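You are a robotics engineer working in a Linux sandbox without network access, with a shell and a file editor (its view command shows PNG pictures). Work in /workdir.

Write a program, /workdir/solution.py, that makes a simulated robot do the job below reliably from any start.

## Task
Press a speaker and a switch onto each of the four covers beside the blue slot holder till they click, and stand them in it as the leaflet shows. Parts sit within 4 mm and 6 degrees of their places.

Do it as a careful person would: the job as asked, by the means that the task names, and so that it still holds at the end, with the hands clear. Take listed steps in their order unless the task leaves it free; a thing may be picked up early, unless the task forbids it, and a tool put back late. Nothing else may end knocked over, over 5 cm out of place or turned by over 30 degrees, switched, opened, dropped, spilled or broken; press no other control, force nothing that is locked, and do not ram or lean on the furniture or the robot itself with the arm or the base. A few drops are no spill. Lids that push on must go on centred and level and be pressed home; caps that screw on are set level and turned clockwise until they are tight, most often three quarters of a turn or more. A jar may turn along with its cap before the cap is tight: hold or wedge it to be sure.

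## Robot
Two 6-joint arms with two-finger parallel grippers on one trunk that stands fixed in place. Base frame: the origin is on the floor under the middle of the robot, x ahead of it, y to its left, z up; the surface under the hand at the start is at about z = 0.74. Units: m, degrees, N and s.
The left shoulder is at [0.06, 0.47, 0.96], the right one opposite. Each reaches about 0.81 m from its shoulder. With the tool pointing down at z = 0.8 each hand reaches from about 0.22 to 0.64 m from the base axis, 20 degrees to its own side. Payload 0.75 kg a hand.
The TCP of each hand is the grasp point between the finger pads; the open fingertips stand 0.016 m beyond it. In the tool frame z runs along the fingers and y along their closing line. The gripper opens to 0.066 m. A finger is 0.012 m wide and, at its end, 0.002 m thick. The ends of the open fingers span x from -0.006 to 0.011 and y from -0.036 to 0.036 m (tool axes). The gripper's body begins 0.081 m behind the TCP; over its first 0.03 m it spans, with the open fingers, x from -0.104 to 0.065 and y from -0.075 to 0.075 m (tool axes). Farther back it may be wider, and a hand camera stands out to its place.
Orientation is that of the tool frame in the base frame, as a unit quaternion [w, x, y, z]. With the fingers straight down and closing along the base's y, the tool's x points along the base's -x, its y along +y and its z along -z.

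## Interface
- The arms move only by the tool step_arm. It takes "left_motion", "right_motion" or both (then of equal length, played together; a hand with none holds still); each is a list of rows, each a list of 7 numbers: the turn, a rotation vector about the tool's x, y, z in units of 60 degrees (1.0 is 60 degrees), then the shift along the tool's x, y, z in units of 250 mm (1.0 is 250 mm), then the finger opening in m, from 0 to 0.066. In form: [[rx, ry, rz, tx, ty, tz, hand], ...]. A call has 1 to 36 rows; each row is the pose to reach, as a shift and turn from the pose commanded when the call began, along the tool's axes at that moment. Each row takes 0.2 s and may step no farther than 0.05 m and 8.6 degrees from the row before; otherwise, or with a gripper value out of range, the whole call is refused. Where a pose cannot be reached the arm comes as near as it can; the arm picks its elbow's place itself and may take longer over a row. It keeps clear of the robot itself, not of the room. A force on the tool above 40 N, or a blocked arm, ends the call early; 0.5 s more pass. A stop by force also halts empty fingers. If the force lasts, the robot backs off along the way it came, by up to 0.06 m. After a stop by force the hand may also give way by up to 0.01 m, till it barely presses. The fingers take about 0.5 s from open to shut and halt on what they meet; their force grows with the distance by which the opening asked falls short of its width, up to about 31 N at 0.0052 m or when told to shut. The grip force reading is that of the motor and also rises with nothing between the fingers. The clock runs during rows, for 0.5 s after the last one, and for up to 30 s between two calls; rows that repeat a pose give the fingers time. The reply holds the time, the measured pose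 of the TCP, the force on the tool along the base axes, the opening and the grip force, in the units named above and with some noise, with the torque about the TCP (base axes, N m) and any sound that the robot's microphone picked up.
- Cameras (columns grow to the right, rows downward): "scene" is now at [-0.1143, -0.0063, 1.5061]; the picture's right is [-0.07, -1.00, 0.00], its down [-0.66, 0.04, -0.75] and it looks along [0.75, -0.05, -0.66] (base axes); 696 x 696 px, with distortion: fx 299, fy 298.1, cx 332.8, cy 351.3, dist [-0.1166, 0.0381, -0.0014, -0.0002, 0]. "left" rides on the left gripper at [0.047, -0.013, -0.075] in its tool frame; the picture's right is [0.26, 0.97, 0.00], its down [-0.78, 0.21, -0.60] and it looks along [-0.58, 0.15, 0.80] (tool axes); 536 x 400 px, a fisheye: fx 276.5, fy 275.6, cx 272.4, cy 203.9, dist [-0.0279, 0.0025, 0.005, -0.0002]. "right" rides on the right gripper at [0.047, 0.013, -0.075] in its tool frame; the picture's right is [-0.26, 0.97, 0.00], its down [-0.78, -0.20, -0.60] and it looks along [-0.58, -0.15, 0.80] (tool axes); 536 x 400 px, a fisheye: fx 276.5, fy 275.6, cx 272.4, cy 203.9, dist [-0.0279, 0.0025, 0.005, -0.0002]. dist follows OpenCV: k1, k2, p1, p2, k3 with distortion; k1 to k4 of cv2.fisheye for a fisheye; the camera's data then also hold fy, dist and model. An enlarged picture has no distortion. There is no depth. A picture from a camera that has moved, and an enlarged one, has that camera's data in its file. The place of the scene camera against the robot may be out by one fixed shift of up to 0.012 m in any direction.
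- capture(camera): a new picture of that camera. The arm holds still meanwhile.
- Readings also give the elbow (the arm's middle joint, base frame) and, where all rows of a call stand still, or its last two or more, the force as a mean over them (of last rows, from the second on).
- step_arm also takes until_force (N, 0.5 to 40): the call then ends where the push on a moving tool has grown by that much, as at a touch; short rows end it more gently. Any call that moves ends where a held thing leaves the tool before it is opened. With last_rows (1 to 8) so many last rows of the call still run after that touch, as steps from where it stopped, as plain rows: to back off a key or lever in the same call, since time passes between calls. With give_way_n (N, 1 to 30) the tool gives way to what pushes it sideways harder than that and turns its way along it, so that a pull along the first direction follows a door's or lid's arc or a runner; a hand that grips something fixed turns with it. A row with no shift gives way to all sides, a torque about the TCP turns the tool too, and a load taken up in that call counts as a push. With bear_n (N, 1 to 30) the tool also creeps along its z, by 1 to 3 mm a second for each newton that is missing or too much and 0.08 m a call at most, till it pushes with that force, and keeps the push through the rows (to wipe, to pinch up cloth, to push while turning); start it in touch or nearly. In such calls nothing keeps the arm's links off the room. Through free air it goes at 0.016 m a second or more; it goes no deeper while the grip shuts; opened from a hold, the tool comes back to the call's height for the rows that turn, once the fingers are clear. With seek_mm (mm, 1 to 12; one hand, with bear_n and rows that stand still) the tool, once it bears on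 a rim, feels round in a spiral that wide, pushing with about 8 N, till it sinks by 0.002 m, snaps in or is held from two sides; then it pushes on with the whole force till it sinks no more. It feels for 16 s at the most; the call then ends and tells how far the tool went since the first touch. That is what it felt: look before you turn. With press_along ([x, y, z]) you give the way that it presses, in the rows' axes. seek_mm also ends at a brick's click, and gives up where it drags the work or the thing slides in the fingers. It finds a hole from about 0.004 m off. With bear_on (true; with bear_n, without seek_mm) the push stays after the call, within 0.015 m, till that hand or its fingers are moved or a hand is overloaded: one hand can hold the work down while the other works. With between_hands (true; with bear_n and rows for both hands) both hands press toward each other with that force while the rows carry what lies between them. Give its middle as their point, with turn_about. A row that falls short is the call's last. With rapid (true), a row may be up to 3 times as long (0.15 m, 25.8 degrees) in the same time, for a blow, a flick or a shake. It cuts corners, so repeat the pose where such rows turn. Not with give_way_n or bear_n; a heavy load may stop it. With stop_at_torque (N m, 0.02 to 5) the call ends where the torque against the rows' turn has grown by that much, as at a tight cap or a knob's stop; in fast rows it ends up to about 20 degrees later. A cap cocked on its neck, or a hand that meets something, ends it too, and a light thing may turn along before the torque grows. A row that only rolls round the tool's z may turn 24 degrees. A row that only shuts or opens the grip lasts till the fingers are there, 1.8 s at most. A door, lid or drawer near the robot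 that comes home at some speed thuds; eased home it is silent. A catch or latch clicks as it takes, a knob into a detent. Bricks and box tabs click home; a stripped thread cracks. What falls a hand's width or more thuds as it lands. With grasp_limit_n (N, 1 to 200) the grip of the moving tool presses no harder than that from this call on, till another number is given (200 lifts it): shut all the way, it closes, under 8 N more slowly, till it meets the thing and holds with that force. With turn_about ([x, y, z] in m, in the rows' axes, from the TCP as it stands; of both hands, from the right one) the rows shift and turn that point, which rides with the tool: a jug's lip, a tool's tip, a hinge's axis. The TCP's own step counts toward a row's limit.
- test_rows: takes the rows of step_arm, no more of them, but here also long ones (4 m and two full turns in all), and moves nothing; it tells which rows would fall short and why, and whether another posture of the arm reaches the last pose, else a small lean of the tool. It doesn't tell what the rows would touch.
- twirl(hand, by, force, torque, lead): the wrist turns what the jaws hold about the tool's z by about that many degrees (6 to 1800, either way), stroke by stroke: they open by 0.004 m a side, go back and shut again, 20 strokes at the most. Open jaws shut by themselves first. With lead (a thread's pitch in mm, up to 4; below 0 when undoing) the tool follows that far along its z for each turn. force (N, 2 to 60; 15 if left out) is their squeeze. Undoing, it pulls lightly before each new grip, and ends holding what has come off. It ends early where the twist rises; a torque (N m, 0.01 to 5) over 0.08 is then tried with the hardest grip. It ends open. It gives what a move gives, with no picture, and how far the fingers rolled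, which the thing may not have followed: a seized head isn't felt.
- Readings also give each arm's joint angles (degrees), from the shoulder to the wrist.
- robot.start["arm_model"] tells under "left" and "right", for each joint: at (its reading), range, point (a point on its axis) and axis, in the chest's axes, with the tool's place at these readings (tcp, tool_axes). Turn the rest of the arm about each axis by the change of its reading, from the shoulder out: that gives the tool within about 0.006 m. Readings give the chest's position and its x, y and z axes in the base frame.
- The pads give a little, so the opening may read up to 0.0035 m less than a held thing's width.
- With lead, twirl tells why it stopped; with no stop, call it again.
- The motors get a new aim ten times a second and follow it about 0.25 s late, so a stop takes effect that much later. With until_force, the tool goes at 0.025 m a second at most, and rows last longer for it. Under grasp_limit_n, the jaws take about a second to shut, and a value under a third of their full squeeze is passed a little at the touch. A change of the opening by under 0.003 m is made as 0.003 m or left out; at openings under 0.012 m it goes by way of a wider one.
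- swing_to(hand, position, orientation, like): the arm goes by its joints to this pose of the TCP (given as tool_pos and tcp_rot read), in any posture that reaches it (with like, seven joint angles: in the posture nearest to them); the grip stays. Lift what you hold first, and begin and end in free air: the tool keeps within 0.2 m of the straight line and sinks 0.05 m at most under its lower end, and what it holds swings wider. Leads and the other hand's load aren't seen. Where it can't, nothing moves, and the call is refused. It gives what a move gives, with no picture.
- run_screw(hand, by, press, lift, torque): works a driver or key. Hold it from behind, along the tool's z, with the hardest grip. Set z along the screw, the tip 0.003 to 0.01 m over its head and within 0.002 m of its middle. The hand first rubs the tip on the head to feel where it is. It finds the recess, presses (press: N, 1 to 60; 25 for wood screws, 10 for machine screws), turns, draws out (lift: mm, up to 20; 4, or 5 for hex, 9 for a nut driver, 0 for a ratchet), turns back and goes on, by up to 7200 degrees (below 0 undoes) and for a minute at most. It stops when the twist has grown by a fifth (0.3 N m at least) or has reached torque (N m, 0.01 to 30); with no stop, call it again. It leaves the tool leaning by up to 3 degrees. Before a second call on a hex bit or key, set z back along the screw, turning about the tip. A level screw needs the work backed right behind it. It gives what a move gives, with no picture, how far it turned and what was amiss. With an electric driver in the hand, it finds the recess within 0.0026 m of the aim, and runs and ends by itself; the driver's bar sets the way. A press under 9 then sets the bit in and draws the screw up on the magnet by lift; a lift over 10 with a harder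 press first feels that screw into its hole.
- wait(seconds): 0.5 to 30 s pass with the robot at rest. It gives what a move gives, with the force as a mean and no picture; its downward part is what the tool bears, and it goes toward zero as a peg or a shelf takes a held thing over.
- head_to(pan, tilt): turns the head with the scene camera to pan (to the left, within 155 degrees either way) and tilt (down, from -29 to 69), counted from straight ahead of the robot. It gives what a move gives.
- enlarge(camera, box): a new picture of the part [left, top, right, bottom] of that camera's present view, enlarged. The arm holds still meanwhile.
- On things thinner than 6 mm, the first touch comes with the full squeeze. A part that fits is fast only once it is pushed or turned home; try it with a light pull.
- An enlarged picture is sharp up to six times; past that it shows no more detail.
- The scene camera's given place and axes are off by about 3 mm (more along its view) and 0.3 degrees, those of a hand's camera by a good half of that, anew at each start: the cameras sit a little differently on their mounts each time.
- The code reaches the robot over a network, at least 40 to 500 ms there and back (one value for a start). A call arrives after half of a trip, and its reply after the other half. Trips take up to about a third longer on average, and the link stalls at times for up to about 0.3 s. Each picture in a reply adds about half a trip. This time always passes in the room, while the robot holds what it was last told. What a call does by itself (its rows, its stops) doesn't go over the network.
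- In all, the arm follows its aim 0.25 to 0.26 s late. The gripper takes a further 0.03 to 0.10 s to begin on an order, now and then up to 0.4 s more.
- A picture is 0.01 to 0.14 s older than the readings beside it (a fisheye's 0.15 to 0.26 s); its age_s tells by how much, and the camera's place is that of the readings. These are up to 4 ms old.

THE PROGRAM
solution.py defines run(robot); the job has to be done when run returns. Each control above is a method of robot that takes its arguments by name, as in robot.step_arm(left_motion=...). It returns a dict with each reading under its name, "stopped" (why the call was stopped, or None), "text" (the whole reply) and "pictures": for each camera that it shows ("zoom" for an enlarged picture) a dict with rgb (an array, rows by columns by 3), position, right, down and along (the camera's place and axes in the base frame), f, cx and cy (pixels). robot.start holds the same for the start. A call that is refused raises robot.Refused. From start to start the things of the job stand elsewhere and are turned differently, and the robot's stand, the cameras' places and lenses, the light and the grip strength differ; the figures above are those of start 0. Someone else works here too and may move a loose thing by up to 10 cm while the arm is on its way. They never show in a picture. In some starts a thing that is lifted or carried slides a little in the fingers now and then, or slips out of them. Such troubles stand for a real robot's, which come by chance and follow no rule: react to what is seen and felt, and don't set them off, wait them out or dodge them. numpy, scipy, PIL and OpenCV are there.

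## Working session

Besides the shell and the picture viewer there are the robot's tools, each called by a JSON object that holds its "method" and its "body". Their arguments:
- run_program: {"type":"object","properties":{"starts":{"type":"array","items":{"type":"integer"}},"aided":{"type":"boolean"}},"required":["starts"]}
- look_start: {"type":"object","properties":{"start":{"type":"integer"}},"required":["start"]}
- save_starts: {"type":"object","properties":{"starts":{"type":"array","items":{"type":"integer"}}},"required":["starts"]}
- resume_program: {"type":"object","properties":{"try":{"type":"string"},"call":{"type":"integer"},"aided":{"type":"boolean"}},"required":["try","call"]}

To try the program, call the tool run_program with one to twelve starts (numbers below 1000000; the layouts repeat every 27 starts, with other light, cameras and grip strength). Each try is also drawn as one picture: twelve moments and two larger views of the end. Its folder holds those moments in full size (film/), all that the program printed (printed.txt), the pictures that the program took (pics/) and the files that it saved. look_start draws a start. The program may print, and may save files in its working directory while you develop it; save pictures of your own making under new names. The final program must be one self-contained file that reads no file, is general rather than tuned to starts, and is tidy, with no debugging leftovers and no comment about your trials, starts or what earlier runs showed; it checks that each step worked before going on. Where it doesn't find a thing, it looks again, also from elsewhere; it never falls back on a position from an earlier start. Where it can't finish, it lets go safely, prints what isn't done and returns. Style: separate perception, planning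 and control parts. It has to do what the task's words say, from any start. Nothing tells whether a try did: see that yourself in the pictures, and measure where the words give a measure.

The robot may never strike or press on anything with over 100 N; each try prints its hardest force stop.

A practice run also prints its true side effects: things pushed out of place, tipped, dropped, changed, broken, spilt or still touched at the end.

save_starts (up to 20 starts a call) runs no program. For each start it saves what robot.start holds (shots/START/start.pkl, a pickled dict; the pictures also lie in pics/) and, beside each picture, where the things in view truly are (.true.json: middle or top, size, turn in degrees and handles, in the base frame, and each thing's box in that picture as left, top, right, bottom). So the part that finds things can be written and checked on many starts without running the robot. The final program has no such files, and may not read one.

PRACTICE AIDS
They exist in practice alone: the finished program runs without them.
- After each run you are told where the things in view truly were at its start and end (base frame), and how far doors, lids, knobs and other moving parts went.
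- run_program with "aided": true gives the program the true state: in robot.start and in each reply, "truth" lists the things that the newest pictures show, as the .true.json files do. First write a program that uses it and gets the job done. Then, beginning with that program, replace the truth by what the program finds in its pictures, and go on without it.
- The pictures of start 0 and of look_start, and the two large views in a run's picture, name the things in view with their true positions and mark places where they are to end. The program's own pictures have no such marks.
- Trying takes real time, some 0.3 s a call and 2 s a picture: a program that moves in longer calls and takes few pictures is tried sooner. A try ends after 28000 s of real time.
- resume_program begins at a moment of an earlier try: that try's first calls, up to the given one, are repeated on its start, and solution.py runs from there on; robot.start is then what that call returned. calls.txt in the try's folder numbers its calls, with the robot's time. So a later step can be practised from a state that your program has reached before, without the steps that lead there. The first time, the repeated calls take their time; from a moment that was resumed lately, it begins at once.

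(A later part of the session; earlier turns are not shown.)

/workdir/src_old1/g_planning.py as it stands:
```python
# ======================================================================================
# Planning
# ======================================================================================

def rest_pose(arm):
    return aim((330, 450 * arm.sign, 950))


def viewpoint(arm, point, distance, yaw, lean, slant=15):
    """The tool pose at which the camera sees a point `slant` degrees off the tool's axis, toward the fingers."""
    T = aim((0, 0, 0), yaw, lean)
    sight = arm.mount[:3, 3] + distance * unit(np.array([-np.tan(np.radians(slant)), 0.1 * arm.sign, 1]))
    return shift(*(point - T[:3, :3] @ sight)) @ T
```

```bash
cd /workdir && cat src/h_task.py
```

```text
# ======================================================================================
# The job: each step looks, moves, and checks that it worked.
# ======================================================================================

PARTS = ("speaker", "switch")


class Job:
    def __init__(self, robot):
        self.left, self.right = self.arms = [Arm(robot, side) for side in SIDES]
        self.head, self.finder = Head(robot), SwitchFinder()
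        self.holder = self.holder_from_head = self.scene = None
        self.calibrated, self.stand_error = False, 0.0
        self.standing, self.fitted = 0, []
        self.failed_grasps, self.failed_places = [], []

    # ---- getting about

    def go(self, arm, goal, pace=50):
        """By a free route to a posture or a pose of the tool."""
        q = goal if goal.ndim == 1 else arm.posture(goal)
        if q is None:
            raise Trouble(f"the {arm.side} arm cannot reach {goal[:3, 3].round()}")
        arm.travel(Workspace(self.scene, self.left.held, self.right.held).route(arm, q), pace)

    def park(self, *arms):
        for arm in arms:
            if not arm.parked:
                self.go(arm, REST)
                arm.swing(REST)

    def other(self, arm):
        return self.left if arm is self.right else self.right

    def survey(self):
        self.park(*self.arms)
        wide = self.head.look(apply(self.holder, (240, -60, 0)), 700)
        close = self.head.look(apply(self.holder, (0, -180, 0)), 420)
        self.scene = Scene(wide, close, self.holder, self.standing)

    def search(self, wanted):
        """The things that `wanted` lists; where the head has seen none, the hands' cameras look over the table."""
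        for arm, x, y in ((self.left, 0, -180), (self.right, 170, -170), (self.right, 330, -130),
                          (self.right, 200, 50), (self.left, -150, -160)):
            point = apply(self.holder, (x, y, 0))
            q = None if wanted() else plan_far_look(arm, point, 0, 15)
            if q is not None:
                self.park(self.other(arm))
                arm.asked_opening = OPEN
                self.go(arm, q)
                self.scene.add_view(arm.look(point, 400), point)
        return wanted()

    # ---- preparing

    def prepare(self):
        for arm in self.arms:
            for q in ((10, 5, 90, 0, 25, 0), (25, -5, 85, 0, 25, 0), (0, 10, 90, 0, 45, 0)):
                arm.swing(np.array(q, float))
                arm.grip(44)
                if calibrate_mount(arm):
                    break
            arm.swing(REST)
        for point, span in (((530, 130, TABLE), 420), ((530, 130, TABLE), 650), ((530, 0, TABLE), 900)):
            view = self.head.look(point, span)
            fit = find_holder(view)
            if fit:
                self.holder = levelled(fit.T, view.eye)
                break
        else:
            raise Trouble("the slot holder is not to be seen")
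        self.survey()
        self.calibrate()

    def calibrate(self):
        """Lets each hand's camera look at the holder and at covers from several sides."""
        marks = [self.holder] + [cover.T for cover in self.scene.covers]
        if len(marks) < 2:
            raise Trouble("no cover is to be seen")
        calibration = Calibration(self.arms, marks)
        for arm in self.arms:
            covers = 3 * sorted(range(1, len(marks)), key=lambda k: np.linalg.norm(marks[k][:3, 3] - arm.shoulder))
            second, third = (0, covers[1]) if arm is self.left else covers[1:3]
            arm.asked_opening = OPEN
            for mark, roll, lean in ((covers[0], 0, 15), (covers[0], 70, 15), (second, 60, 20), (second, 0, 0),
                                     (second, -70, 20), (third, 0, 40)):
                point = calibration.marks[mark][:3, 3]
                q = plan_far_look(arm, point, roll, lean)
                if q is not None:
                    self.go(arm, q)
                    calibration.sight(arm, arm.look(point, 290), mark)
            self.park(arm)
            if calibration.count(arm) < 3:
                raise Trouble(f"the {arm.side} hand's camera does not find the covers")
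        self.head.shift, self.holder_from_head = calibration.scene_shift, calibration.scene_shift @ self.holder
        self.holder, self.calibrated = calibration.marks[0], True

    # ---- taking and leaving things

    def take(self, arm, thing, grasp, limit):
        """Grips a thing that the hand has come to, and lifts it."""
        arm.grip(0, limit)
        if abs(arm.opening - grasp.width) > 1.1:
            arm.let_go(grasp.opening)
            arm.move(arm.tool @ shift(z=-30))
            raise Trouble(f"the {arm.side} hand missed a {thing.kind}")
        arm.held, arm.grasp = thing, grasp.T
        arm.move(shift(z=HOVER) @ arm.tool, pace=25)

    def lay(self, arm, T, opening):
        """Lays the thing held down at a pose on the table."""
        thing = arm.held
        self.go(arm, shift(z=HOVER) @ T @ arm.grasp, 35)
        arm.approach(shift(z=-0.5) @ T @ arm.grasp, 3, 2, inv(arm.grasp)[:3, 3], -UP)
        thing.T = T
        arm.let_go(opening)
        arm.move(shift(z=HOVER) @ arm.tool)

    def see_load(self, arm):
        """Looks how the thing lies in the fingers, where it may have slid."""
        kind, T = arm.held.kind, arm.load
        if arm.opening < 3:
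            raise Trouble(f"the {arm.side} hand lost a {kind}")
        axis, centre = arm.grasp[:3, 1], apply(arm.grasp, TIP - (0, 0, 3))
        if kind == "cover":
            fit = fit_raised_cover(arm.look(apply(T, (0, 10, 0)), 260), T, self.fitted, axis, centre)
        elif kind == "speaker":
            fit = fit_speaker(arm.look(T[:3, 3], 48), T, (1.5, 1.5, 0.4, 2, 2, 8), 5)
        else:
            room, axes = ((0.7, 1.5, 1.5, 4, 1.5, 1.5), [axis]) if arm.opening < 9 else ((1.5,) * 3 + (4,) * 3, ALL_AXES)
            fit = fit_switch(arm.look(apply(T, SWITCH_MIDDLE), 50), T, room, 7, axes, 24)
        if fit:
            arm.grasp = inv(fit.T) @ arm.tool
        return fit is not None

    # ---- covers

    def see_cover(self, arm, cover):
        for span, reach in ((240, 14), (330, 45)):
            fit = fit_cover(arm.look(cover.at, span), cover.T, slack(3, 1.5, 1.2, 0.3), reach)
            if fit:
                cover.T = flat(*fit.T[:2, 3], yaw_of(fit.T), fit.T[2, 3])
                return
        raise Trouble("a cover is not where it was")

    def take_cover(self, arm, cover, grasp):
        self.park(self.other(arm))
        arm.asked_opening = grasp.opening
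        self.go(arm, shift(z=HOVER + 20) @ cover.T @ grasp.T)
        self.see_cover(arm, cover)
        arm.approach(cover.T @ grasp.T, 2.5, 1.3, way=-UP)
        self.take(arm, cover, grasp, 200)
        self.see_load(arm)

    def carry_cover(self, cover, target, arm, grasp):
        self.take_cover(arm, cover, grasp)
        self.lay(arm, target, grasp.opening)
        self.see_cover(arm, cover)

    def drag_cover(self, cover, arm, touch, by):
        """Draws a cover over the table with the fingertips on its plate."""
        self.park(self.other(arm))
        arm.asked_opening = DRAG_OPENING
        self.go(arm, shift(z=HOVER) @ cover.T @ touch)
        self.see_cover(arm, cover)
        arm.approach(shift(z=-1.5) @ cover.T @ touch, 4, 4, way=-UP)
        arm.drag(shift(*by) @ cover.T @ touch, 8)
        cover.T = shift(*by) @ cover.T
        arm.move(shift(z=HOVER) @ arm.tool)

    def bring_cover(self):
        """Gives the cover to work on once it lies in reach of both hands, and None while there is more to do."""
        covers = self.search(lambda: self.scene.claim(self.fitted))
        if not covers:
            raise Trouble("the next cover is not to be seen")
        missing = [kind for kind in PARTS if kind not in self.fitted]
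        what, thing, *how = plan_next_cover(self.scene, self.arms, covers, self.next_stand, missing)
        if what == "drag":
            self.drag_cover(thing, *how)
        elif what == "clear":
            self.pick_part([thing], None, how)
        elif how[1]:
            self.carry_cover(thing, *how)
        return thing if what == "bring" else None

    @property
    def next_stand(self):
        return self.holder @ STANDS[self.standing]

    def stand_cover(self, cover):
        arm, aimed = self.left, self.next_stand @ shift(x=-self.stand_error)
        plan = plan_standing(Workspace(self.scene, cover), arm, cover.T, aimed)
        if plan is None:
            raise Trouble("the cover has left the reach of the left hand")
        grasp = plan[1]
        self.take_cover(arm, cover, grasp)
        self.go(arm, entry(aimed, arm.grasp)[0], 30)
        for _ in range(3):
            self.see_load(arm)
            if self.lower_into(arm, aimed):
                break
            arm.move(*entry(aimed, arm.grasp)[3::-1], pace=15)
        else:
            raise Trouble("the cover does not go into its slot")
        arm.let_go(grasp.opening)
        cover.T = aimed
        arm.move(arm.tool @ shift(z=-60), pace=20)
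        near = self.see_standing(arm, cover)
        error = self.measure_standing()
        if error is None and not near:
            raise Trouble("the cover does not stand in its slot")
        if error is not None:
            self.stand_error += error
            if abs(error) > 2.2:
                self.slide_standing(arm, cover, grasp, -error)
        self.standing, self.fitted = self.standing + 1, []

    def lower_into(self, arm, stand):
        """Tells whether the cover held has gone down to the slot's floor."""
        foot, up, sag = apply(inv(arm.grasp), COVER_FOOT), stand[:3, 1], 0.0
        for T in entry(stand, arm.grasp)[1:]:
            arm.move(shift(*sag * up) @ T, pace=12)
            high = (apply(arm.tool, foot) - apply(T, foot)) @ up
            if high > 7:
                return False
            sag = np.clip(sag - 0.7 * high, -2, 5)
        arm.settle(shift(*(sag - 4) * up) @ T)
        return True

    def see_standing(self, arm, cover):
        fit = fit_raised_cover(arm.look(apply(cover.T, (0, -10, 0)), 300), cover.T, PARTS, (1, 0, 0), COVER_FOOT)
        if fit and alike(fit.T, cover.T, (12, 9)):
            cover.T = fit.T
            return True
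        return False

    def measure_standing(self):
        """How far along its slot the newest cover stands from the middle; None where its parts don't show there."""
        self.park(self.left)
        T = self.holder_from_head @ STANDS[self.standing] @ SETTLING
        fit = fit_seated_parts(self.head.look(apply(T, (40, 25, 10)), 170), T)
        return fit and apply(inv(T), apply(fit.T, (40, 25, 0)))[0] - 40

    def slide_standing(self, arm, cover, grasp, by):
        """Moves a standing cover along its slot."""
        self.go(arm, cover.T @ grasp.T @ shift(z=-60))
        if self.see_standing(arm, cover):
            arm.approach(cover.T @ grasp.T, 2.5, 1.3)
            arm.grip(0)
            T, up = shift(*by * cover.T[:3, 0]) @ arm.tool, cover.T[:3, 1]
            arm.move(shift(*6 * up) @ arm.tool, shift(*6 * up) @ T, pace=10)
            arm.settle(T)
            arm.let_go(grasp.opening)
            arm.move(arm.tool @ shift(z=-60), pace=20)

    # ---- speakers and switches

    def examine(self, glint):
        """Looks from two sides how a switch lies; tells whether it is one."""
        arm = min(self.arms, key=lambda arm: np.linalg.norm(glint.at - arm.shoulder) - 120 * arm.sign)
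        self.park(self.other(arm))
        arm.asked_opening = 50
        for rolls in ((20, -50), (-20, 55)):
            views = []
            for roll in rolls:
                self.go(arm, plan_close_look(Workspace(self.scene), arm, glint.at, roll))
                views.append(arm.look(glint.at, 64))
            fit = self.finder.find(views, glint.at, 9)
            if fit.share > 0.5 and fit.hits > 120:
                glint.kind, glint.T = "switch", fit.T
                self.scene.settle(glint, views)
                self.find_knob(glint, knob_shows(views, fit.T))
                return True
        return False

    def find_knob(self, part, evidence):
        """Turns a switch's pose the right way round, looking under it where the knob hasn't shown."""
        if abs(evidence) < 0.4:
            looks = [(cost + 3 * arm.parked, arm, q) for arm in self.arms
                     for cost, q in plan_side_looks(Workspace(self.scene), arm, part.T)]
            for _, arm, q in sorted(looks, key=lambda look: look[0])[:3]:
                self.park(self.other(arm))
                arm.asked_opening = 50
                self.go(arm, q)
                view = arm.look(apply(part.T, SWITCH_MIDDLE), 50)
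                fit = fit_switch(view, part.T, (2, 2, 2, 3, 3, 3), 8, ALL_AXES, 4)
                evidence += knob_shows([view], fit.T) if fit else 0
                if abs(evidence) > 0.4:
                    break
        if evidence < 0:
            part.T = part.T @ turn(z=180)

    def see_part(self, arm, part, room, reach):
        if part.kind == "speaker":
            fit = fit_speaker(arm.look(part.at, 28 + 2 * reach + 12), part.T, slack(room, 6, room / 2, 0.5), reach)
        else:
            view = arm.look(apply(part.T, SWITCH_MIDDLE), 40 + 2 * reach)
            view.screens += self.other(arm).fingers
            fit = fit_switch(view, part.T, (room, room, room, 3, 3, 3), reach, ALL_AXES, 4)
        if fit is None:
            raise Trouble(f"a {part.kind} is not where it was")
        part.T = fit.T

    def come_to(self, arm, part, grasp):
        """Brings the open fingers round a small part, looking at it on the way."""
        arm.asked_opening = grasp.opening
        self.go(arm, part.T @ grasp.T @ shift(z=-35))
        self.see_part(arm, part, 2.5, 12 if part.kind == "speaker" else 8)
        arm.move(arm.before(part.T @ grasp.T), pace=20)
        self.see_part(arm, part, 1.2, 3)
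        arm.approach(part.T @ grasp.T, 1.2, 0.9)

    def choose_part(self, parts, seat):
        """The easiest of the parts, with the plan for picking it."""
        def bother(part):
            troubles = sum(np.linalg.norm(part.at - place) < 20 for place in self.failed_places)
            return 30 * troubles + np.linalg.norm(part.at - (350, 60, TABLE)) / 10

        options = []
        for part in sorted(parts, key=bother):
            if part.kind == "glint" and not self.examine(part):
                self.failed_places.append(part.at)
                continue
            plan = plan_picking(self.scene, self.arms, part, seat, self.failed_grasps)
            options += [(*plan, part)] if plan else []
            if options and cheapest(options)[0] < 7:
                break
        if not options:
            raise Trouble("no part can be picked")
        return cheapest(options)[1:]

    def pick_part(self, parts, seat, keep_free=()):
        """Gives the arm that holds one of the parts ready for the seat; None if one was only laid better."""
        arm, grasp, then, part = self.choose_part(parts, seat)
        self.park(self.other(arm))
        self.failed_places.append(part.at)
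        self.failed_grasps.append(part.T @ grasp.T)
        self.come_to(arm, part, grasp)
        self.take(arm, part, grasp, 15)
        if then == "fit":
            return arm
        self.see_load(arm)
        plan = then == "hand over" and plan_handover(Workspace(self.scene, part), arm, self.other(arm), arm.grasp, seat)
        if plan:
            return self.hand_over(arm, *plan[1:])
        self.set_down(arm, keep_free)
        return None

    def set_down(self, arm, keep_free=()):
        plan = plan_setting_down(self.scene, self.arms, arm, keep_free)
        if plan is None:
            raise Trouble(f"there is no room to lay the {arm.held.kind} down")
        self.lay(arm, plan[1], arm.opening + 9)

    def hand_over(self, giver, T, grasp):
        taker, part = self.other(giver), giver.held
        self.go(giver, T @ giver.grasp, 35)
        giver.send([giver.slack(giver.q)])
        if not self.see_load(giver):
            raise Trouble("the switch is not to be seen in the fingers")
        part.T = giver.load
        self.come_to(taker, part, grasp)
        taker.grip(0, 200)
        if abs(taker.opening - grasp.width) > 1.1:
            taker.let_go(grasp.opening)
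            taker.move(taker.tool @ shift(z=-HOVER))
            raise Trouble("the second hand missed the switch")
        giver.let_go(38)
        taker.held, taker.grasp = part, grasp.T
        giver.move(giver.tool @ shift(z=-HOVER), pace=20)
        self.park(giver)
        return taker

    def fit_part(self, cover, kind):
        arm = self.pick_part(self.search(lambda: self.scene.parts(kind)), cover.T @ SEATS[kind])
        if arm is None:
            return False
        part = arm.held
        arm.grip(0)
        for attempt in range(4):
            self.go(arm, plan_hover(arm, cover.T @ SEATS[kind] @ arm.grasp, cover.at), 35)
            self.see_load(arm)
            self.see_cover(arm, cover)
            T = cover.T @ SEATS[kind] @ arm.grasp
            arm.move(shift(z=25) @ T, pace=25)
            arm.approach(shift(z=0.5) @ T, 0.6, 2.5, inv(arm.grasp)[:3, 3], -UP)
            if arm.press(22) or attempt and arm.press_home(20, 3):
                break
            arm.move(shift(z=25) @ arm.tool, pace=15)
            arm.swing(arm.q)
        else:
            raise Trouble(f"the {kind} does not snap in")
        self.fitted.append(kind)
        self.scene.parts(kind).remove(part)
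        arm.let_go(arm.opening + 12)
        arm.move(shift(z=HOVER) @ arm.tool, pace=25)
        arm.swing(arm.q)
        return True

    # ---- the whole

    def advance(self):
        self.survey()
        cover = self.bring_cover()
        if cover and all(self.fit_part(cover, kind) for kind in PARTS if kind not in self.fitted):
            self.stand_cover(cover)

    def recover(self):
        """After a trouble: brings the hands back to rest, and lays down what they hold."""
        for arm in sorted(self.arms, key=lambda arm: arm.held is not None):
            arm.pause()
            if arm.held and arm.opening > 3:
                self.unload(arm)
            elif not arm.parked and self.scene:
                arm.let_go(max(arm.opening, min(arm.opening + 12, 40)))
                with contextlib.suppress(Trouble):
                    arm.move(arm.tool @ shift(z=-35), pace=20)
                arm.swing(arm.q)
            if self.scene:
                self.park(arm)

    def unload(self, arm):
        if arm.held.kind == "cover":
            self.lay(arm, arm.held.T, COVER_GRASPS[0].opening)
        else:
            arm.move(shift(z=20) @ arm.tool, pace=20)
            arm.swing(arm.q)
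            self.see_load(arm)
            self.set_down(arm)

    def work(self):
        """Goes on, through a limited number of troubles, until all covers stand."""
        troubles, steps, troubled = 0, 0, False
        while self.standing < len(STANDS) and troubles < 14 and steps < 40:
            try:
                if troubled:
                    self.recover()
                troubled = False
                if not self.calibrated:
                    self.prepare()
                steps += 1
                self.advance()
            except Trouble as trouble:
                troubles, troubled = troubles + 1, True
                print(f"Trying again: {trouble}.")

    def finish(self):
        for _ in range(2):
            with contextlib.suppress(Trouble):
                self.recover()
        if self.standing < len(STANDS):
            fitted = " and ".join(self.fitted) or "no part"
            print(f"Not done: {self.standing} of {len(STANDS)} covers stand in the holder; the next has {fitted} on it.")
        else:
            print("Done: all covers stand in the holder, each with its speaker and switch.")


def run(robot):
    job = Job(robot)
    job.work()
    job.finish()
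```

```bash
cd /workdir && cat src/g_planning.py
```

```text
# ======================================================================================
# Planning: grasps, places and routes. Costs are in rough units of bother, infinite where it can't be done.
# ======================================================================================

class Grasp:
    """A way to hold a thing: the tool's pose T in its frame, the opening before and the reading after."""

    def __init__(self, tips, opening, width, cost=0.0):
        self.T, self.opening, self.width, self.cost = tips @ shift(*-TIP), opening, width, cost


# A cover is held across its batteries, a speaker by its magnet. A switch is fitted while held by its sides; as it
# lies on one of them, a first hand takes it by the ends of its flange.
COVER_GRASPS = [Grasp(shift(-16, 47, 4.8 + abs(lean) / 15) @ turn(y=lean) @ turn(z=a) @ DOWN, 54, 34.4, abs(lean) / 25)
                for lean in (0, 12, -12, 23, -23, 33, -33) for a in (0, 180)]
SPEAKER_GRASPS = [Grasp(shift(z=3.6) @ turn(z=a) @ DOWN, 19, 13.1, abs(wrap(a - 90)) / 200)
                  for a in (90, 65, 115, -90, -65, -115)]
FITTING_GRASPS = [Grasp(shift(z=2.3) @ turn(x=lean) @ turn(z=a) @ DOWN, 20, 6.0, abs(lean) / 8)
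                  for lean in (0, 15, -15) for a in (90, -90)]
SIDE_GRASPS = [Grasp(shift(z=3.5) @ turn(x=roll) @ turn(z=a) @ DOWN @ shift(z=2), opening, 6.0, cost)
               for roll in range(-180, 180, 20) for a in (90, -90) for opening, cost in ((20, 0.5), (13, 1.5))]
END_GRASPS = [Grasp(shift(z=0.3 + off) @ turn(y=roll) @ turn(x=skew) @ turn(z=a) @ DOWN @ shift(z=depth), opening, 26.5,
                    abs(skew) / 5 + (2.2 - depth) ** 2 + (35 - opening) / 3 + abs(off) / 3)
              for roll in range(-180, 180, 10) for skew in (0, 12, -12) for a in (0, 180)
              for depth in (2.2, 1.4, 0.4) for opening, off in ((35, 0), (32, 0), (35, 2.5), (35, -2.5))]
ACROSS_GRASPS = [Grasp(shift(0, -1.5, 3) @ turn(y=side) @ turn(x=lean) @ turn(z=a) @ DOWN @ shift(z=depth), 21, 13.8,
                       1 + (2.2 - depth)) for side in (90, -90) for lean in (0, 15, -15, 30, -30)
                 for a in (90, -90) for depth in (2.2, 1.0)]

HOVER = 45.0
DRAG_OPENING = 24.0
TRUNK = Solid([(1, 0, 0), (0, 0, 1), (0.7, 0, 0.7)], (190, 840, 721))
HAND_CORNERS = np.array([(x, s * y, z) for x in (-104, 65) for s in (1, -1) for y, z in ((75, -81), (40, -170))])


def cheapest(options):
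    """The option, a tuple that begins with its cost, that costs least; None where none can be done."""
    return min((option for option in options if option[0] < np.inf), key=lambda option: option[0], default=None)


def tilt(T):
    return angle_between(T[:3, 2], -UP)


def strain(arm, *poses):
    """How awkward the worst of these poses is for the arm."""
    worst = 0.0
    for T in poses:
        q = arm.posture(T)
        if q is None:
            return np.inf
        shortfalls = np.maximum(0, (52 - q[2], 30 - q[4], 20 - arm.chain.room(q),
                                    5 - TRUNK.distance(apply(T, HAND_CORNERS)).min()))
        worst = max(worst, np.sum((shortfalls / 10) ** 2) + abs(q[5]) / 500)
    return worst


class Workspace:
    """Judges poses of the hands among the things on the table, leaving out those `without`."""

    def __init__(self, scene, *without):
        self.relief = scene.relief(*without)
        self.margins = [self.relief.widened(by) for by in (1, 3, 8)]

    def crowding(self, T, *openings):
        """How near the hand at this pose comes to things, at any of the openings."""
        points = apply(T, np.vstack([hand_points(round(opening)) for opening in openings]))
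        near, fair, wide = (relief.clearance(points) < 0.3 for relief in self.margins)
        return np.inf if near else 2.0 * fair + 0.4 * wide

    def cost(self, arm, T, grasp):
        """Of coming down to a thing at the pose T and gripping it."""
        tool = T @ grasp.T
        if tilt(tool) > 50:
            return np.inf
        cost = grasp.cost + strain(arm, tool, shift(z=HOVER + 25) @ tool) + (tilt(tool) / 30) ** 2
        return cost if cost == np.inf else cost + self.crowding(tool, grasp.opening, grasp.width + 2)

    def room(self, arm, q):
        """The height of the arm and its load over what lies near beneath."""
        points = [hand_points(round(max(arm.opening, arm.asked_opening)))]
        if arm.held:
            points += [apply(inv(arm.grasp), hull) for hull in HULLS[arm.held.kind]]
        T, _, joints = arm.chain.joints(q + arm.offsets)
        forearm = np.linspace(joints[2], joints[4], 12) - 55 * UP
        return self.margins[-1].clearance(apply(arm.base, np.vstack([apply(T, np.vstack(points)), forearm])))

    def route(self, arm, goal):
        """Postures that lead through free air to the posture `goal`: up, across and down."""
        def raised(q, height, drawn_in):
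            q = q.copy()
            while arm.place(q)[2, 3] < height and q[1] > -40 and q[2] < 160:
                q += (0, -1.5, drawn_in, 0, 0, 0)
            return q

        def least_room(way):
            return min(self.room(arm, q) for a, b in zip(way, way[1:])
                       for q in np.linspace(a, b, 2 + int(np.abs(b - a).max() / 4)))

        wanted, tried = min(30.0, self.room(arm, arm.q), self.room(arm, goal)) - 3, []
        for height, drawn_in in itertools.product((0, 820, 860, 900, 950, 1000, 1070), (0.0, 0.8)):
            way = [arm.q, raised(arm.q, height, drawn_in), raised(goal, height, drawn_in), goal]
            tried.append((least_room(way), way[1:]))
            if tried[-1][0] >= wanted:
                break
        room, way = max(tried, key=lambda option: option[0])
        if room < min(wanted, 5):
            raise Trouble(f"there is no free way for the {arm.side} arm")
        return way


def viewpoint(arm, point, distance, yaw, lean, slant=15):
    """The tool pose at which the camera sees a point `slant` degrees off the tool's axis, toward the fingers."""
    T = aim((0, 0, 0), yaw, lean)
    sight = arm.mount[:3, 3] + distance * unit(np.array([-np.tan(np.radians(slant)), 0.1 * arm.sign, 1]))
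    return shift(*(point - T[:3, :3] @ sight)) @ T


def plan_far_look(arm, point, roll, lean):
    """A posture for a look at a whole cover, as near to the roll and lean wished as the arm's reach allows."""
    poses = [viewpoint(arm, point, 250 + 40 * k, arm.bearing(point) + arm.sign * roll * 0.7 ** k, lean + 7 * k)
             for k in range(4)]
    return next((arm.posture(T) for T in poses if strain(arm, T) < 3), None)


def plan_hover(arm, T, point):
    """A tool pose over the pose T, moved along its x as far as it can be to look down on a point."""
    along = unit(T[:3, 0] * (1, 1, 0))
    by = (point - apply(T, (-5, 0, 0))) @ along * along
    poses = [shift(*share * by + HOVER * UP) @ T for share in (1, 0.7, 0.4)]
    return next((T for T in poses if strain(arm, T) < 4), shift(z=HOVER) @ T)


def plan_close_look(space, arm, point, roll):
    """The posture nearest to the one wished for a close look at a point of the table."""
    options = []
    for more_roll, lean, farther in itertools.product((0, 20, -20, 45, -45), (0, 10, 20, 30), (0, 25, 60)):
        yaw = arm.bearing(point) + arm.sign * (roll + more_roll)
        q = arm.posture(viewpoint(arm, point, 140 + farther, yaw, lean, 20))
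        if q is not None and space.room(arm, q) > 12:
            options.append((abs(more_roll) + 2 * abs(lean) + farther, q))
            if options[-1][0] == 0:
                break
    if not options:
        raise Trouble(f"the {arm.side} hand cannot come near {point.round()}")
    return cheapest(options)[1]


def plan_side_looks(space, arm, T):
    """Postures from which the knob under a switch at the pose T shows, the best first."""
    options = []
    for side, skew, lean in itertools.product((0, 180), (0, 18, -18), (25, 33, 17)):
        tool = viewpoint(arm, apply(T, SWITCH_MIDDLE), 150, yaw_of(T) + side + skew, lean, 20)
        cost = strain(arm, tool) + abs(skew) / 10 + abs(lean - 25) / 5
        if cost < np.inf and space.room(arm, arm.posture(tool)) > 8:
            options.append((cost, arm.posture(tool)))
    return sorted(options, key=lambda option: option[0])


# ---- covers

def entry(stand, grasp):
    """The tool's poses from before a slot over its front lip, to its taller back wall, and down along that."""
    return [stand @ shift(0, up, out) @ grasp for up, out in ((58, 40), (38, 18), (27, 12), (26, -3), (14, -2), (2, -1))]


def plan_standing(space, arm, T, stand):
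    """The cost and the grasp for taking a cover from the pose T to its stand."""
    return cheapest((space.cost(arm, T, grasp) + strain(arm, *entry(stand, grasp.T)[::5]), grasp)
                    for grasp in COVER_GRASPS)


def plan_carrying(space, arms, T, target):
    """The cost, the arm and the grasp for taking a lying cover from the pose T to the target."""
    starts = [(space.cost(arm, T, grasp), arm, grasp) for arm in arms for grasp in COVER_GRASPS]
    return cheapest((cost + space.cost(arm, target, grasp), arm, grasp) for cost, arm, grasp in starts if cost < np.inf)


def plan_fitting(arm, seat, grasps):
    """The cost and the grasp, out of these, with which the arm can bring a part down to its seat."""
    return cheapest((grasp.cost + strain(arm, seat @ grasp.T, shift(z=HOVER) @ seat @ grasp.T), grasp)
                    for grasp in grasps) or (np.inf, None)


def bench_cost(space, arms, T, stand, missing):
    """Of fitting the missing parts to a cover at the pose T and then standing it."""
    standing = plan_standing(space, arms[0], T, stand)
    cost = standing[0] if standing else np.inf
    if "speaker" in missing:
        cost += plan_fitting(arms[0], T @ SEATS["speaker"], SPEAKER_GRASPS[::3])[0]
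    if "switch" in missing:
        costs = [plan_fitting(arm, T @ SEATS["switch"], FITTING_GRASPS)[0] for arm in arms]
        cost += min(costs[0] / 2, 6) + costs[1]
    return cost


def bench_places(arms, free):
    """Free poses for a cover with the seats of its parts in reach, the likeliest first."""
    def stretch(arm, points, easy):
        return (np.maximum(0, np.linalg.norm(points[:, :2] - arm.shoulder[:2], axis=1) - easy) / 12) ** 2

    (left, right), found = arms, []
    places = np.array([(x, y, TABLE) for x in range(260, 480, 5) for y in range(-140, 140, 5)], float)
    for yaw in range(0, 360, 10):
        speaker_seat, switch_seat, grip = (places + apply(turn(z=yaw), T[:3, 3])
                                           for T in (*SEATS.values(), COVER_GRASPS[0].T))
        cost = (stretch(left, speaker_seat, 560) + np.minimum(stretch(left, switch_seat, 560) / 2, 6)
                + stretch(right, switch_seat, 560) + stretch(left, grip, 575) / 10)
        near = np.flatnonzero(cost < 14)
        room = free.at(places[near, None] + apply(turn(z=yaw), FOOTPRINT)).min(1)
        cost = np.where(room >= 7.5, cost[near] + np.maximum(0, 18 - room) / 4, np.inf)
        for _ in range(3):
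            if cost.min(initial=np.inf) < np.inf:
                best = places[near[cost.argmin()]]
                found.append((cost.min(), flat(*best[:2], yaw)))
                cost[np.linalg.norm(places[near] - best, axis=1) < 25] = np.inf
    return sorted(found, key=lambda place: place[0])


def in_reach(scene, arms, cover):
    space = Workspace(scene, cover)
    return any(space.cost(arm, cover.T, grasp) < 5 for arm in arms for grasp in COVER_GRASPS)


def plan_bench(scene, arms, cover, stand, missing, *ignored):
    """Where to work on a cover: the cost, its pose there, and the arm and grasp that bring it, if it has to move."""
    space, options = Workspace(scene, cover, *ignored), []
    options.append((bench_cost(space, arms, cover.T, stand, missing) - 3, cover.T, None, None))
    for rough, T in bench_places(arms, scene.free_room(cover, *ignored, overhang=16))[:40]:
        carrying = plan_carrying(space, arms, cover.T, T)
        if carrying:
            options.append((rough / 2 + carrying[0] + bench_cost(space, arms, T, stand, missing), T, *carrying[1:]))
    return cheapest(options)


def plan_aside(scene, arms, cover):
    """The cost, the pose, the arm and the grasp for putting a cover out of the way, to the right."""
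    space, free = Workspace(scene, cover), scene.free_room(cover)
    targets = [flat(x, y, yaw_of(cover.T)) for x in range(300, 560, 20) for y in range(-420, -140, 20)]
    targets = [T for T in targets if free.at(apply(T, FOOTPRINT)).min() > 12 and gap(T, cover.T)[0] > 60]
    plans = [(T, plan_carrying(space, arms, cover.T, T)) for T in targets]
    return cheapest((plan[0] + T[1, 3] / 100, T, *plan[1:]) for T, plan in plans if plan)


def plan_dragging(scene, arms, cover):
    """For a cover out of reach: the cost, the arm, its tool's pose on the bare plate, and the shift to make."""
    free, right = scene.free_room(cover), arms[1]
    wrists = [apply(cover.T @ grasp.T, right.chain.wrist) for grasp in COVER_GRASPS[:10]]
    footprint, strokes = apply(cover.T, FOOTPRINT), []
    at_first = free.at(footprint).min()
    for heading in range(90, 300, 10):
        way, least = apply(turn(z=heading), (1, 0, 0)), 25.0
        for length in range(10, 200, 10):
            room = free.at(footprint + length * way).min()
            if room < min(at_first + length / 10 - 2, 9):
                break
            least = min(least, room + max(0, 40 - length) / 2)
            beyond = np.linalg.norm(wrists + length * way - right.shoulder, axis=1).min() - 555
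            if length >= 30:
                strokes.append((max(0, beyond) / 8 + length / 60 + (25 - least) / 8, length * way))
    if not strokes:
        return None
    cost, by = cheapest(strokes)
    space, touches = Workspace(scene), []
    for arm, x, y, lean, roll in itertools.product(arms, (-45, -15, 10, 28), (-60, -20, 15), (0, 10, 20, 30, 38),
                                                   (0, 25, -25)):
        spot = apply(cover.T, (x, y, PLATE + TIP_WIDTH / 2 * np.sin(np.radians(lean))))
        T = aim(spot, arm.bearing(spot) + roll, lean) @ shift(*-TIP)
        bother = strain(arm, T, shift(z=HOVER) @ T, shift(*by) @ T) + lean / 15 + np.hypot(x, y) / 60 + abs(roll) / 80
        if bother < np.inf:
            bother += 2 * space.crowding(shift(z=2) @ T, DRAG_OPENING) + 2 * (arm is not right)
            touches.append((cost + bother, arm, inv(cover.T) @ T, by))
    return cheapest(touches)


def plan_next_cover(scene, arms, covers, stand, missing):
    """What to do next so that one of these covers comes to lie where it can be worked on: a name and its details."""
    def benches(ignored):
        plans = [(plan_bench(scene, arms, cover, stand, missing, *ignored), cover) for cover in near]
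        return cheapest((plan[0], cover, *plan[1:]) for plan, cover in plans if plan) or (np.inf,)

    def in_the_way(things, T):
        return min(things, key=lambda thing: min(np.linalg.norm(apply(T, FOOTPRINT) - p, axis=1).min()
                                                 for p in thing.hulls()[0][::4]))

    near, loose = [cover for cover in covers if in_reach(scene, arms, cover)], scene.switches + scene.speakers
    plain = benches([])
    if plain[0] > 10:
        cleared = benches(loose)
        if cleared[0] + 8 < plain[0]:
            return "clear", in_the_way(loose, cleared[2]), cleared[2]
    if plain[0] < np.inf:
        return "bring", *plain[1:]
    crowded = benches(loose + scene.covers)
    if crowded[0] < np.inf and scene.covers[1:]:
        other = in_the_way([cover for cover in scene.covers if cover is not crowded[1]], crowded[2])
        aside = plan_aside(scene, arms, other)
        if aside:
            return "put aside", other, *aside[1:]
    drags = [(plan_dragging(scene, arms, cover), cover) for cover in covers if cover not in near]
    drag = cheapest((plan[0], cover, *plan[1:]) for plan, cover in drags if plan)
    if not drag:
        raise Trouble("no cover can be brought to where both hands reach")
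    return "drag", *drag[1:]


# ---- speakers and switches

def plan_handover(space, giver, taker, held, seat):
    """How a switch passes from the hand that holds it at the pose `held` in its frame to the one that fits it.

    Gives the cost, the switch's pose between the hands, and the taker's grasp.
    """
    apart = angle_between(held[:3, 2], -UP)
    fittings = sorted((plan_fitting(taker, seat, [grasp]) for grasp in FITTING_GRASPS), key=lambda plan: plan[0])[:2]
    if apart < 84 or fittings[0][1] is None:
        return None
    across, options = unit(held[:3, 2] * (1, 1, 0) + (1e-6, 0, 0)), []
    upright = turn(z=-np.degrees(np.arctan2(across[1], across[0])))
    height = TABLE + 50 + max(0, apart - 105) * 1.2
    for x, y, heading, share in itertools.product((320, 370), (-25, 25), (-30, 0, 30), (0.5, 0.4, 0.6)):
        T = shift(x, y, height) @ turn(z=heading - 90 * giver.sign) @ turn(y=share * apart) @ upright
        for fitting, grasp in (plan for plan in fittings if plan[1]):
            cost = (fitting + strain(giver, T @ held, T @ held @ shift(z=-40)) + abs(share - 0.5)
                    + strain(taker, T @ grasp.T, T @ grasp.T @ shift(z=-HOVER)))
            options.append((cost + max(0, 100 - apart) / 8 + (height - TABLE - 50) / 25, T, grasp))
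    for cost, T, grasp in sorted(options, key=lambda option: option[0]):
        for lift in (0, 20, 45) if cost < np.inf else ():
            hands = np.vstack([apply(T @ held, hand_points(35)), apply(T @ grasp.T, hand_points(20))])
            if space.margins[-1].clearance(hands) + lift > 15:
                return cost + lift / 25, shift(z=lift) @ T, grasp
    return None


def resting(kind, held, opening):
    """How a small part lies, over the origin, when the hand that holds it at the pose `held` sets it down."""
    ups = [UP] if kind == "speaker" else [(1, 0, 0), (-1, 0, 0), UP]
    rest = min((turning(up, UP) for up in ups), key=lambda T: tilt(T @ held))
    rest = blend(turning((rest @ held)[:3, 2], -UP) @ rest, rest, min(1.0, 38 / max(tilt(rest @ held), 1)))
    fingers = apply(rest @ held, hand_points(round(opening)))
    return shift(z=0.8 - np.vstack([fingers] + [apply(rest, hull) for hull in HULLS[kind]])[:, 2].min()) @ rest


def plan_setting_down(scene, arms, arm, keep_free=()):
    """The cost and the pose in which to lay the small part that the arm holds on the bare mat."""
    free, space, opening = scene.free_room(arm.held), Workspace(scene, arm.held), arm.opening + 9
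    rest = resting(arm.held.kind, arm.grasp, opening)
    places = np.array([(x, y, TABLE) for x in range(264, 480, 8) for y in range(-100, 330, 8)], float)
    room = free.at(places)
    for T in keep_free:
        room = np.minimum(room, Solid.box((*-COVER_HALF, -9), (*COVER_HALF, 9)).placed(T).distance(places) - 10)
    cost = np.maximum(0, 36 - room) / 6 + 5 * np.maximum(0, 17 - room) + np.abs(places[:, 1] - 100) / 100
    for one, scale in ((arm, 4), (arms[0], 15)):
        cost += np.maximum(0, np.linalg.norm(places[:, :2] - one.shoulder[:2], axis=1) - 550) / scale
    options = []
    for k in np.argsort(cost)[:100:3]:
        for yaw in range(0, 360, 30):
            T = flat(*places[k, :2], yaw) @ rest
            bother = cost[k] + strain(arm, T @ arm.grasp, shift(z=HOVER) @ T @ arm.grasp)
            if bother < np.inf:
                options.append((bother + min(30, space.crowding(shift(z=2) @ T @ arm.grasp, opening)), T))
    return cheapest(options)


def like_failed(T, failed):
    """What it costs more to try a pose of the tool like those that have failed."""
    return 3 * sum(alike(T, other, (10, 20)) for other in failed)


def plan_picking(scene, arms, part, seat, failed):
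    """The cost, the arm and the grasp for a small part, and what follows: to "fit", "hand over" or "set down".

    With no seat the part is only to be moved away.
    """
    space = Workspace(scene, part)
    grasps = SPEAKER_GRASPS if part.kind == "speaker" else FITTING_GRASPS + SIDE_GRASPS + END_GRASPS + ACROSS_GRASPS
    grasps = [grasp for grasp in grasps if (part.T @ grasp.T)[2, 2] < -0.6]
    fitting = SPEAKER_GRASPS if part.kind == "speaker" else FITTING_GRASPS
    detour = 0 if seat is None else 8 + min(50, *(plan_fitting(arm, seat, fitting)[0] for arm in arms))
    picks = []
    for arm, grasp in itertools.product(arms, grasps):
        cost = space.cost(arm, part.T, grasp)
        if cost < np.inf:
            picks.append((cost + like_failed(part.T @ grasp.T, failed), arm, grasp))
    options = []
    for cost, arm, grasp in sorted(picks, key=lambda pick: pick[0])[:60]:
        if options and cheapest(options)[0] <= cost:
            break
        options.append((cost + detour, arm, grasp, "set down"))
        if seat is not None and grasp.width > 20:
            handover = plan_handover(space, arm, arms[arm is arms[0]], grasp.T, seat)
            options += [(cost + 1 + handover[0], arm, grasp, "hand over")] if handover else []
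        elif seat is not None and grasp in fitting:
            options.append((cost + plan_fitting(arm, seat, [grasp])[0], arm, grasp, "fit"))
    return cheapest(options)
```

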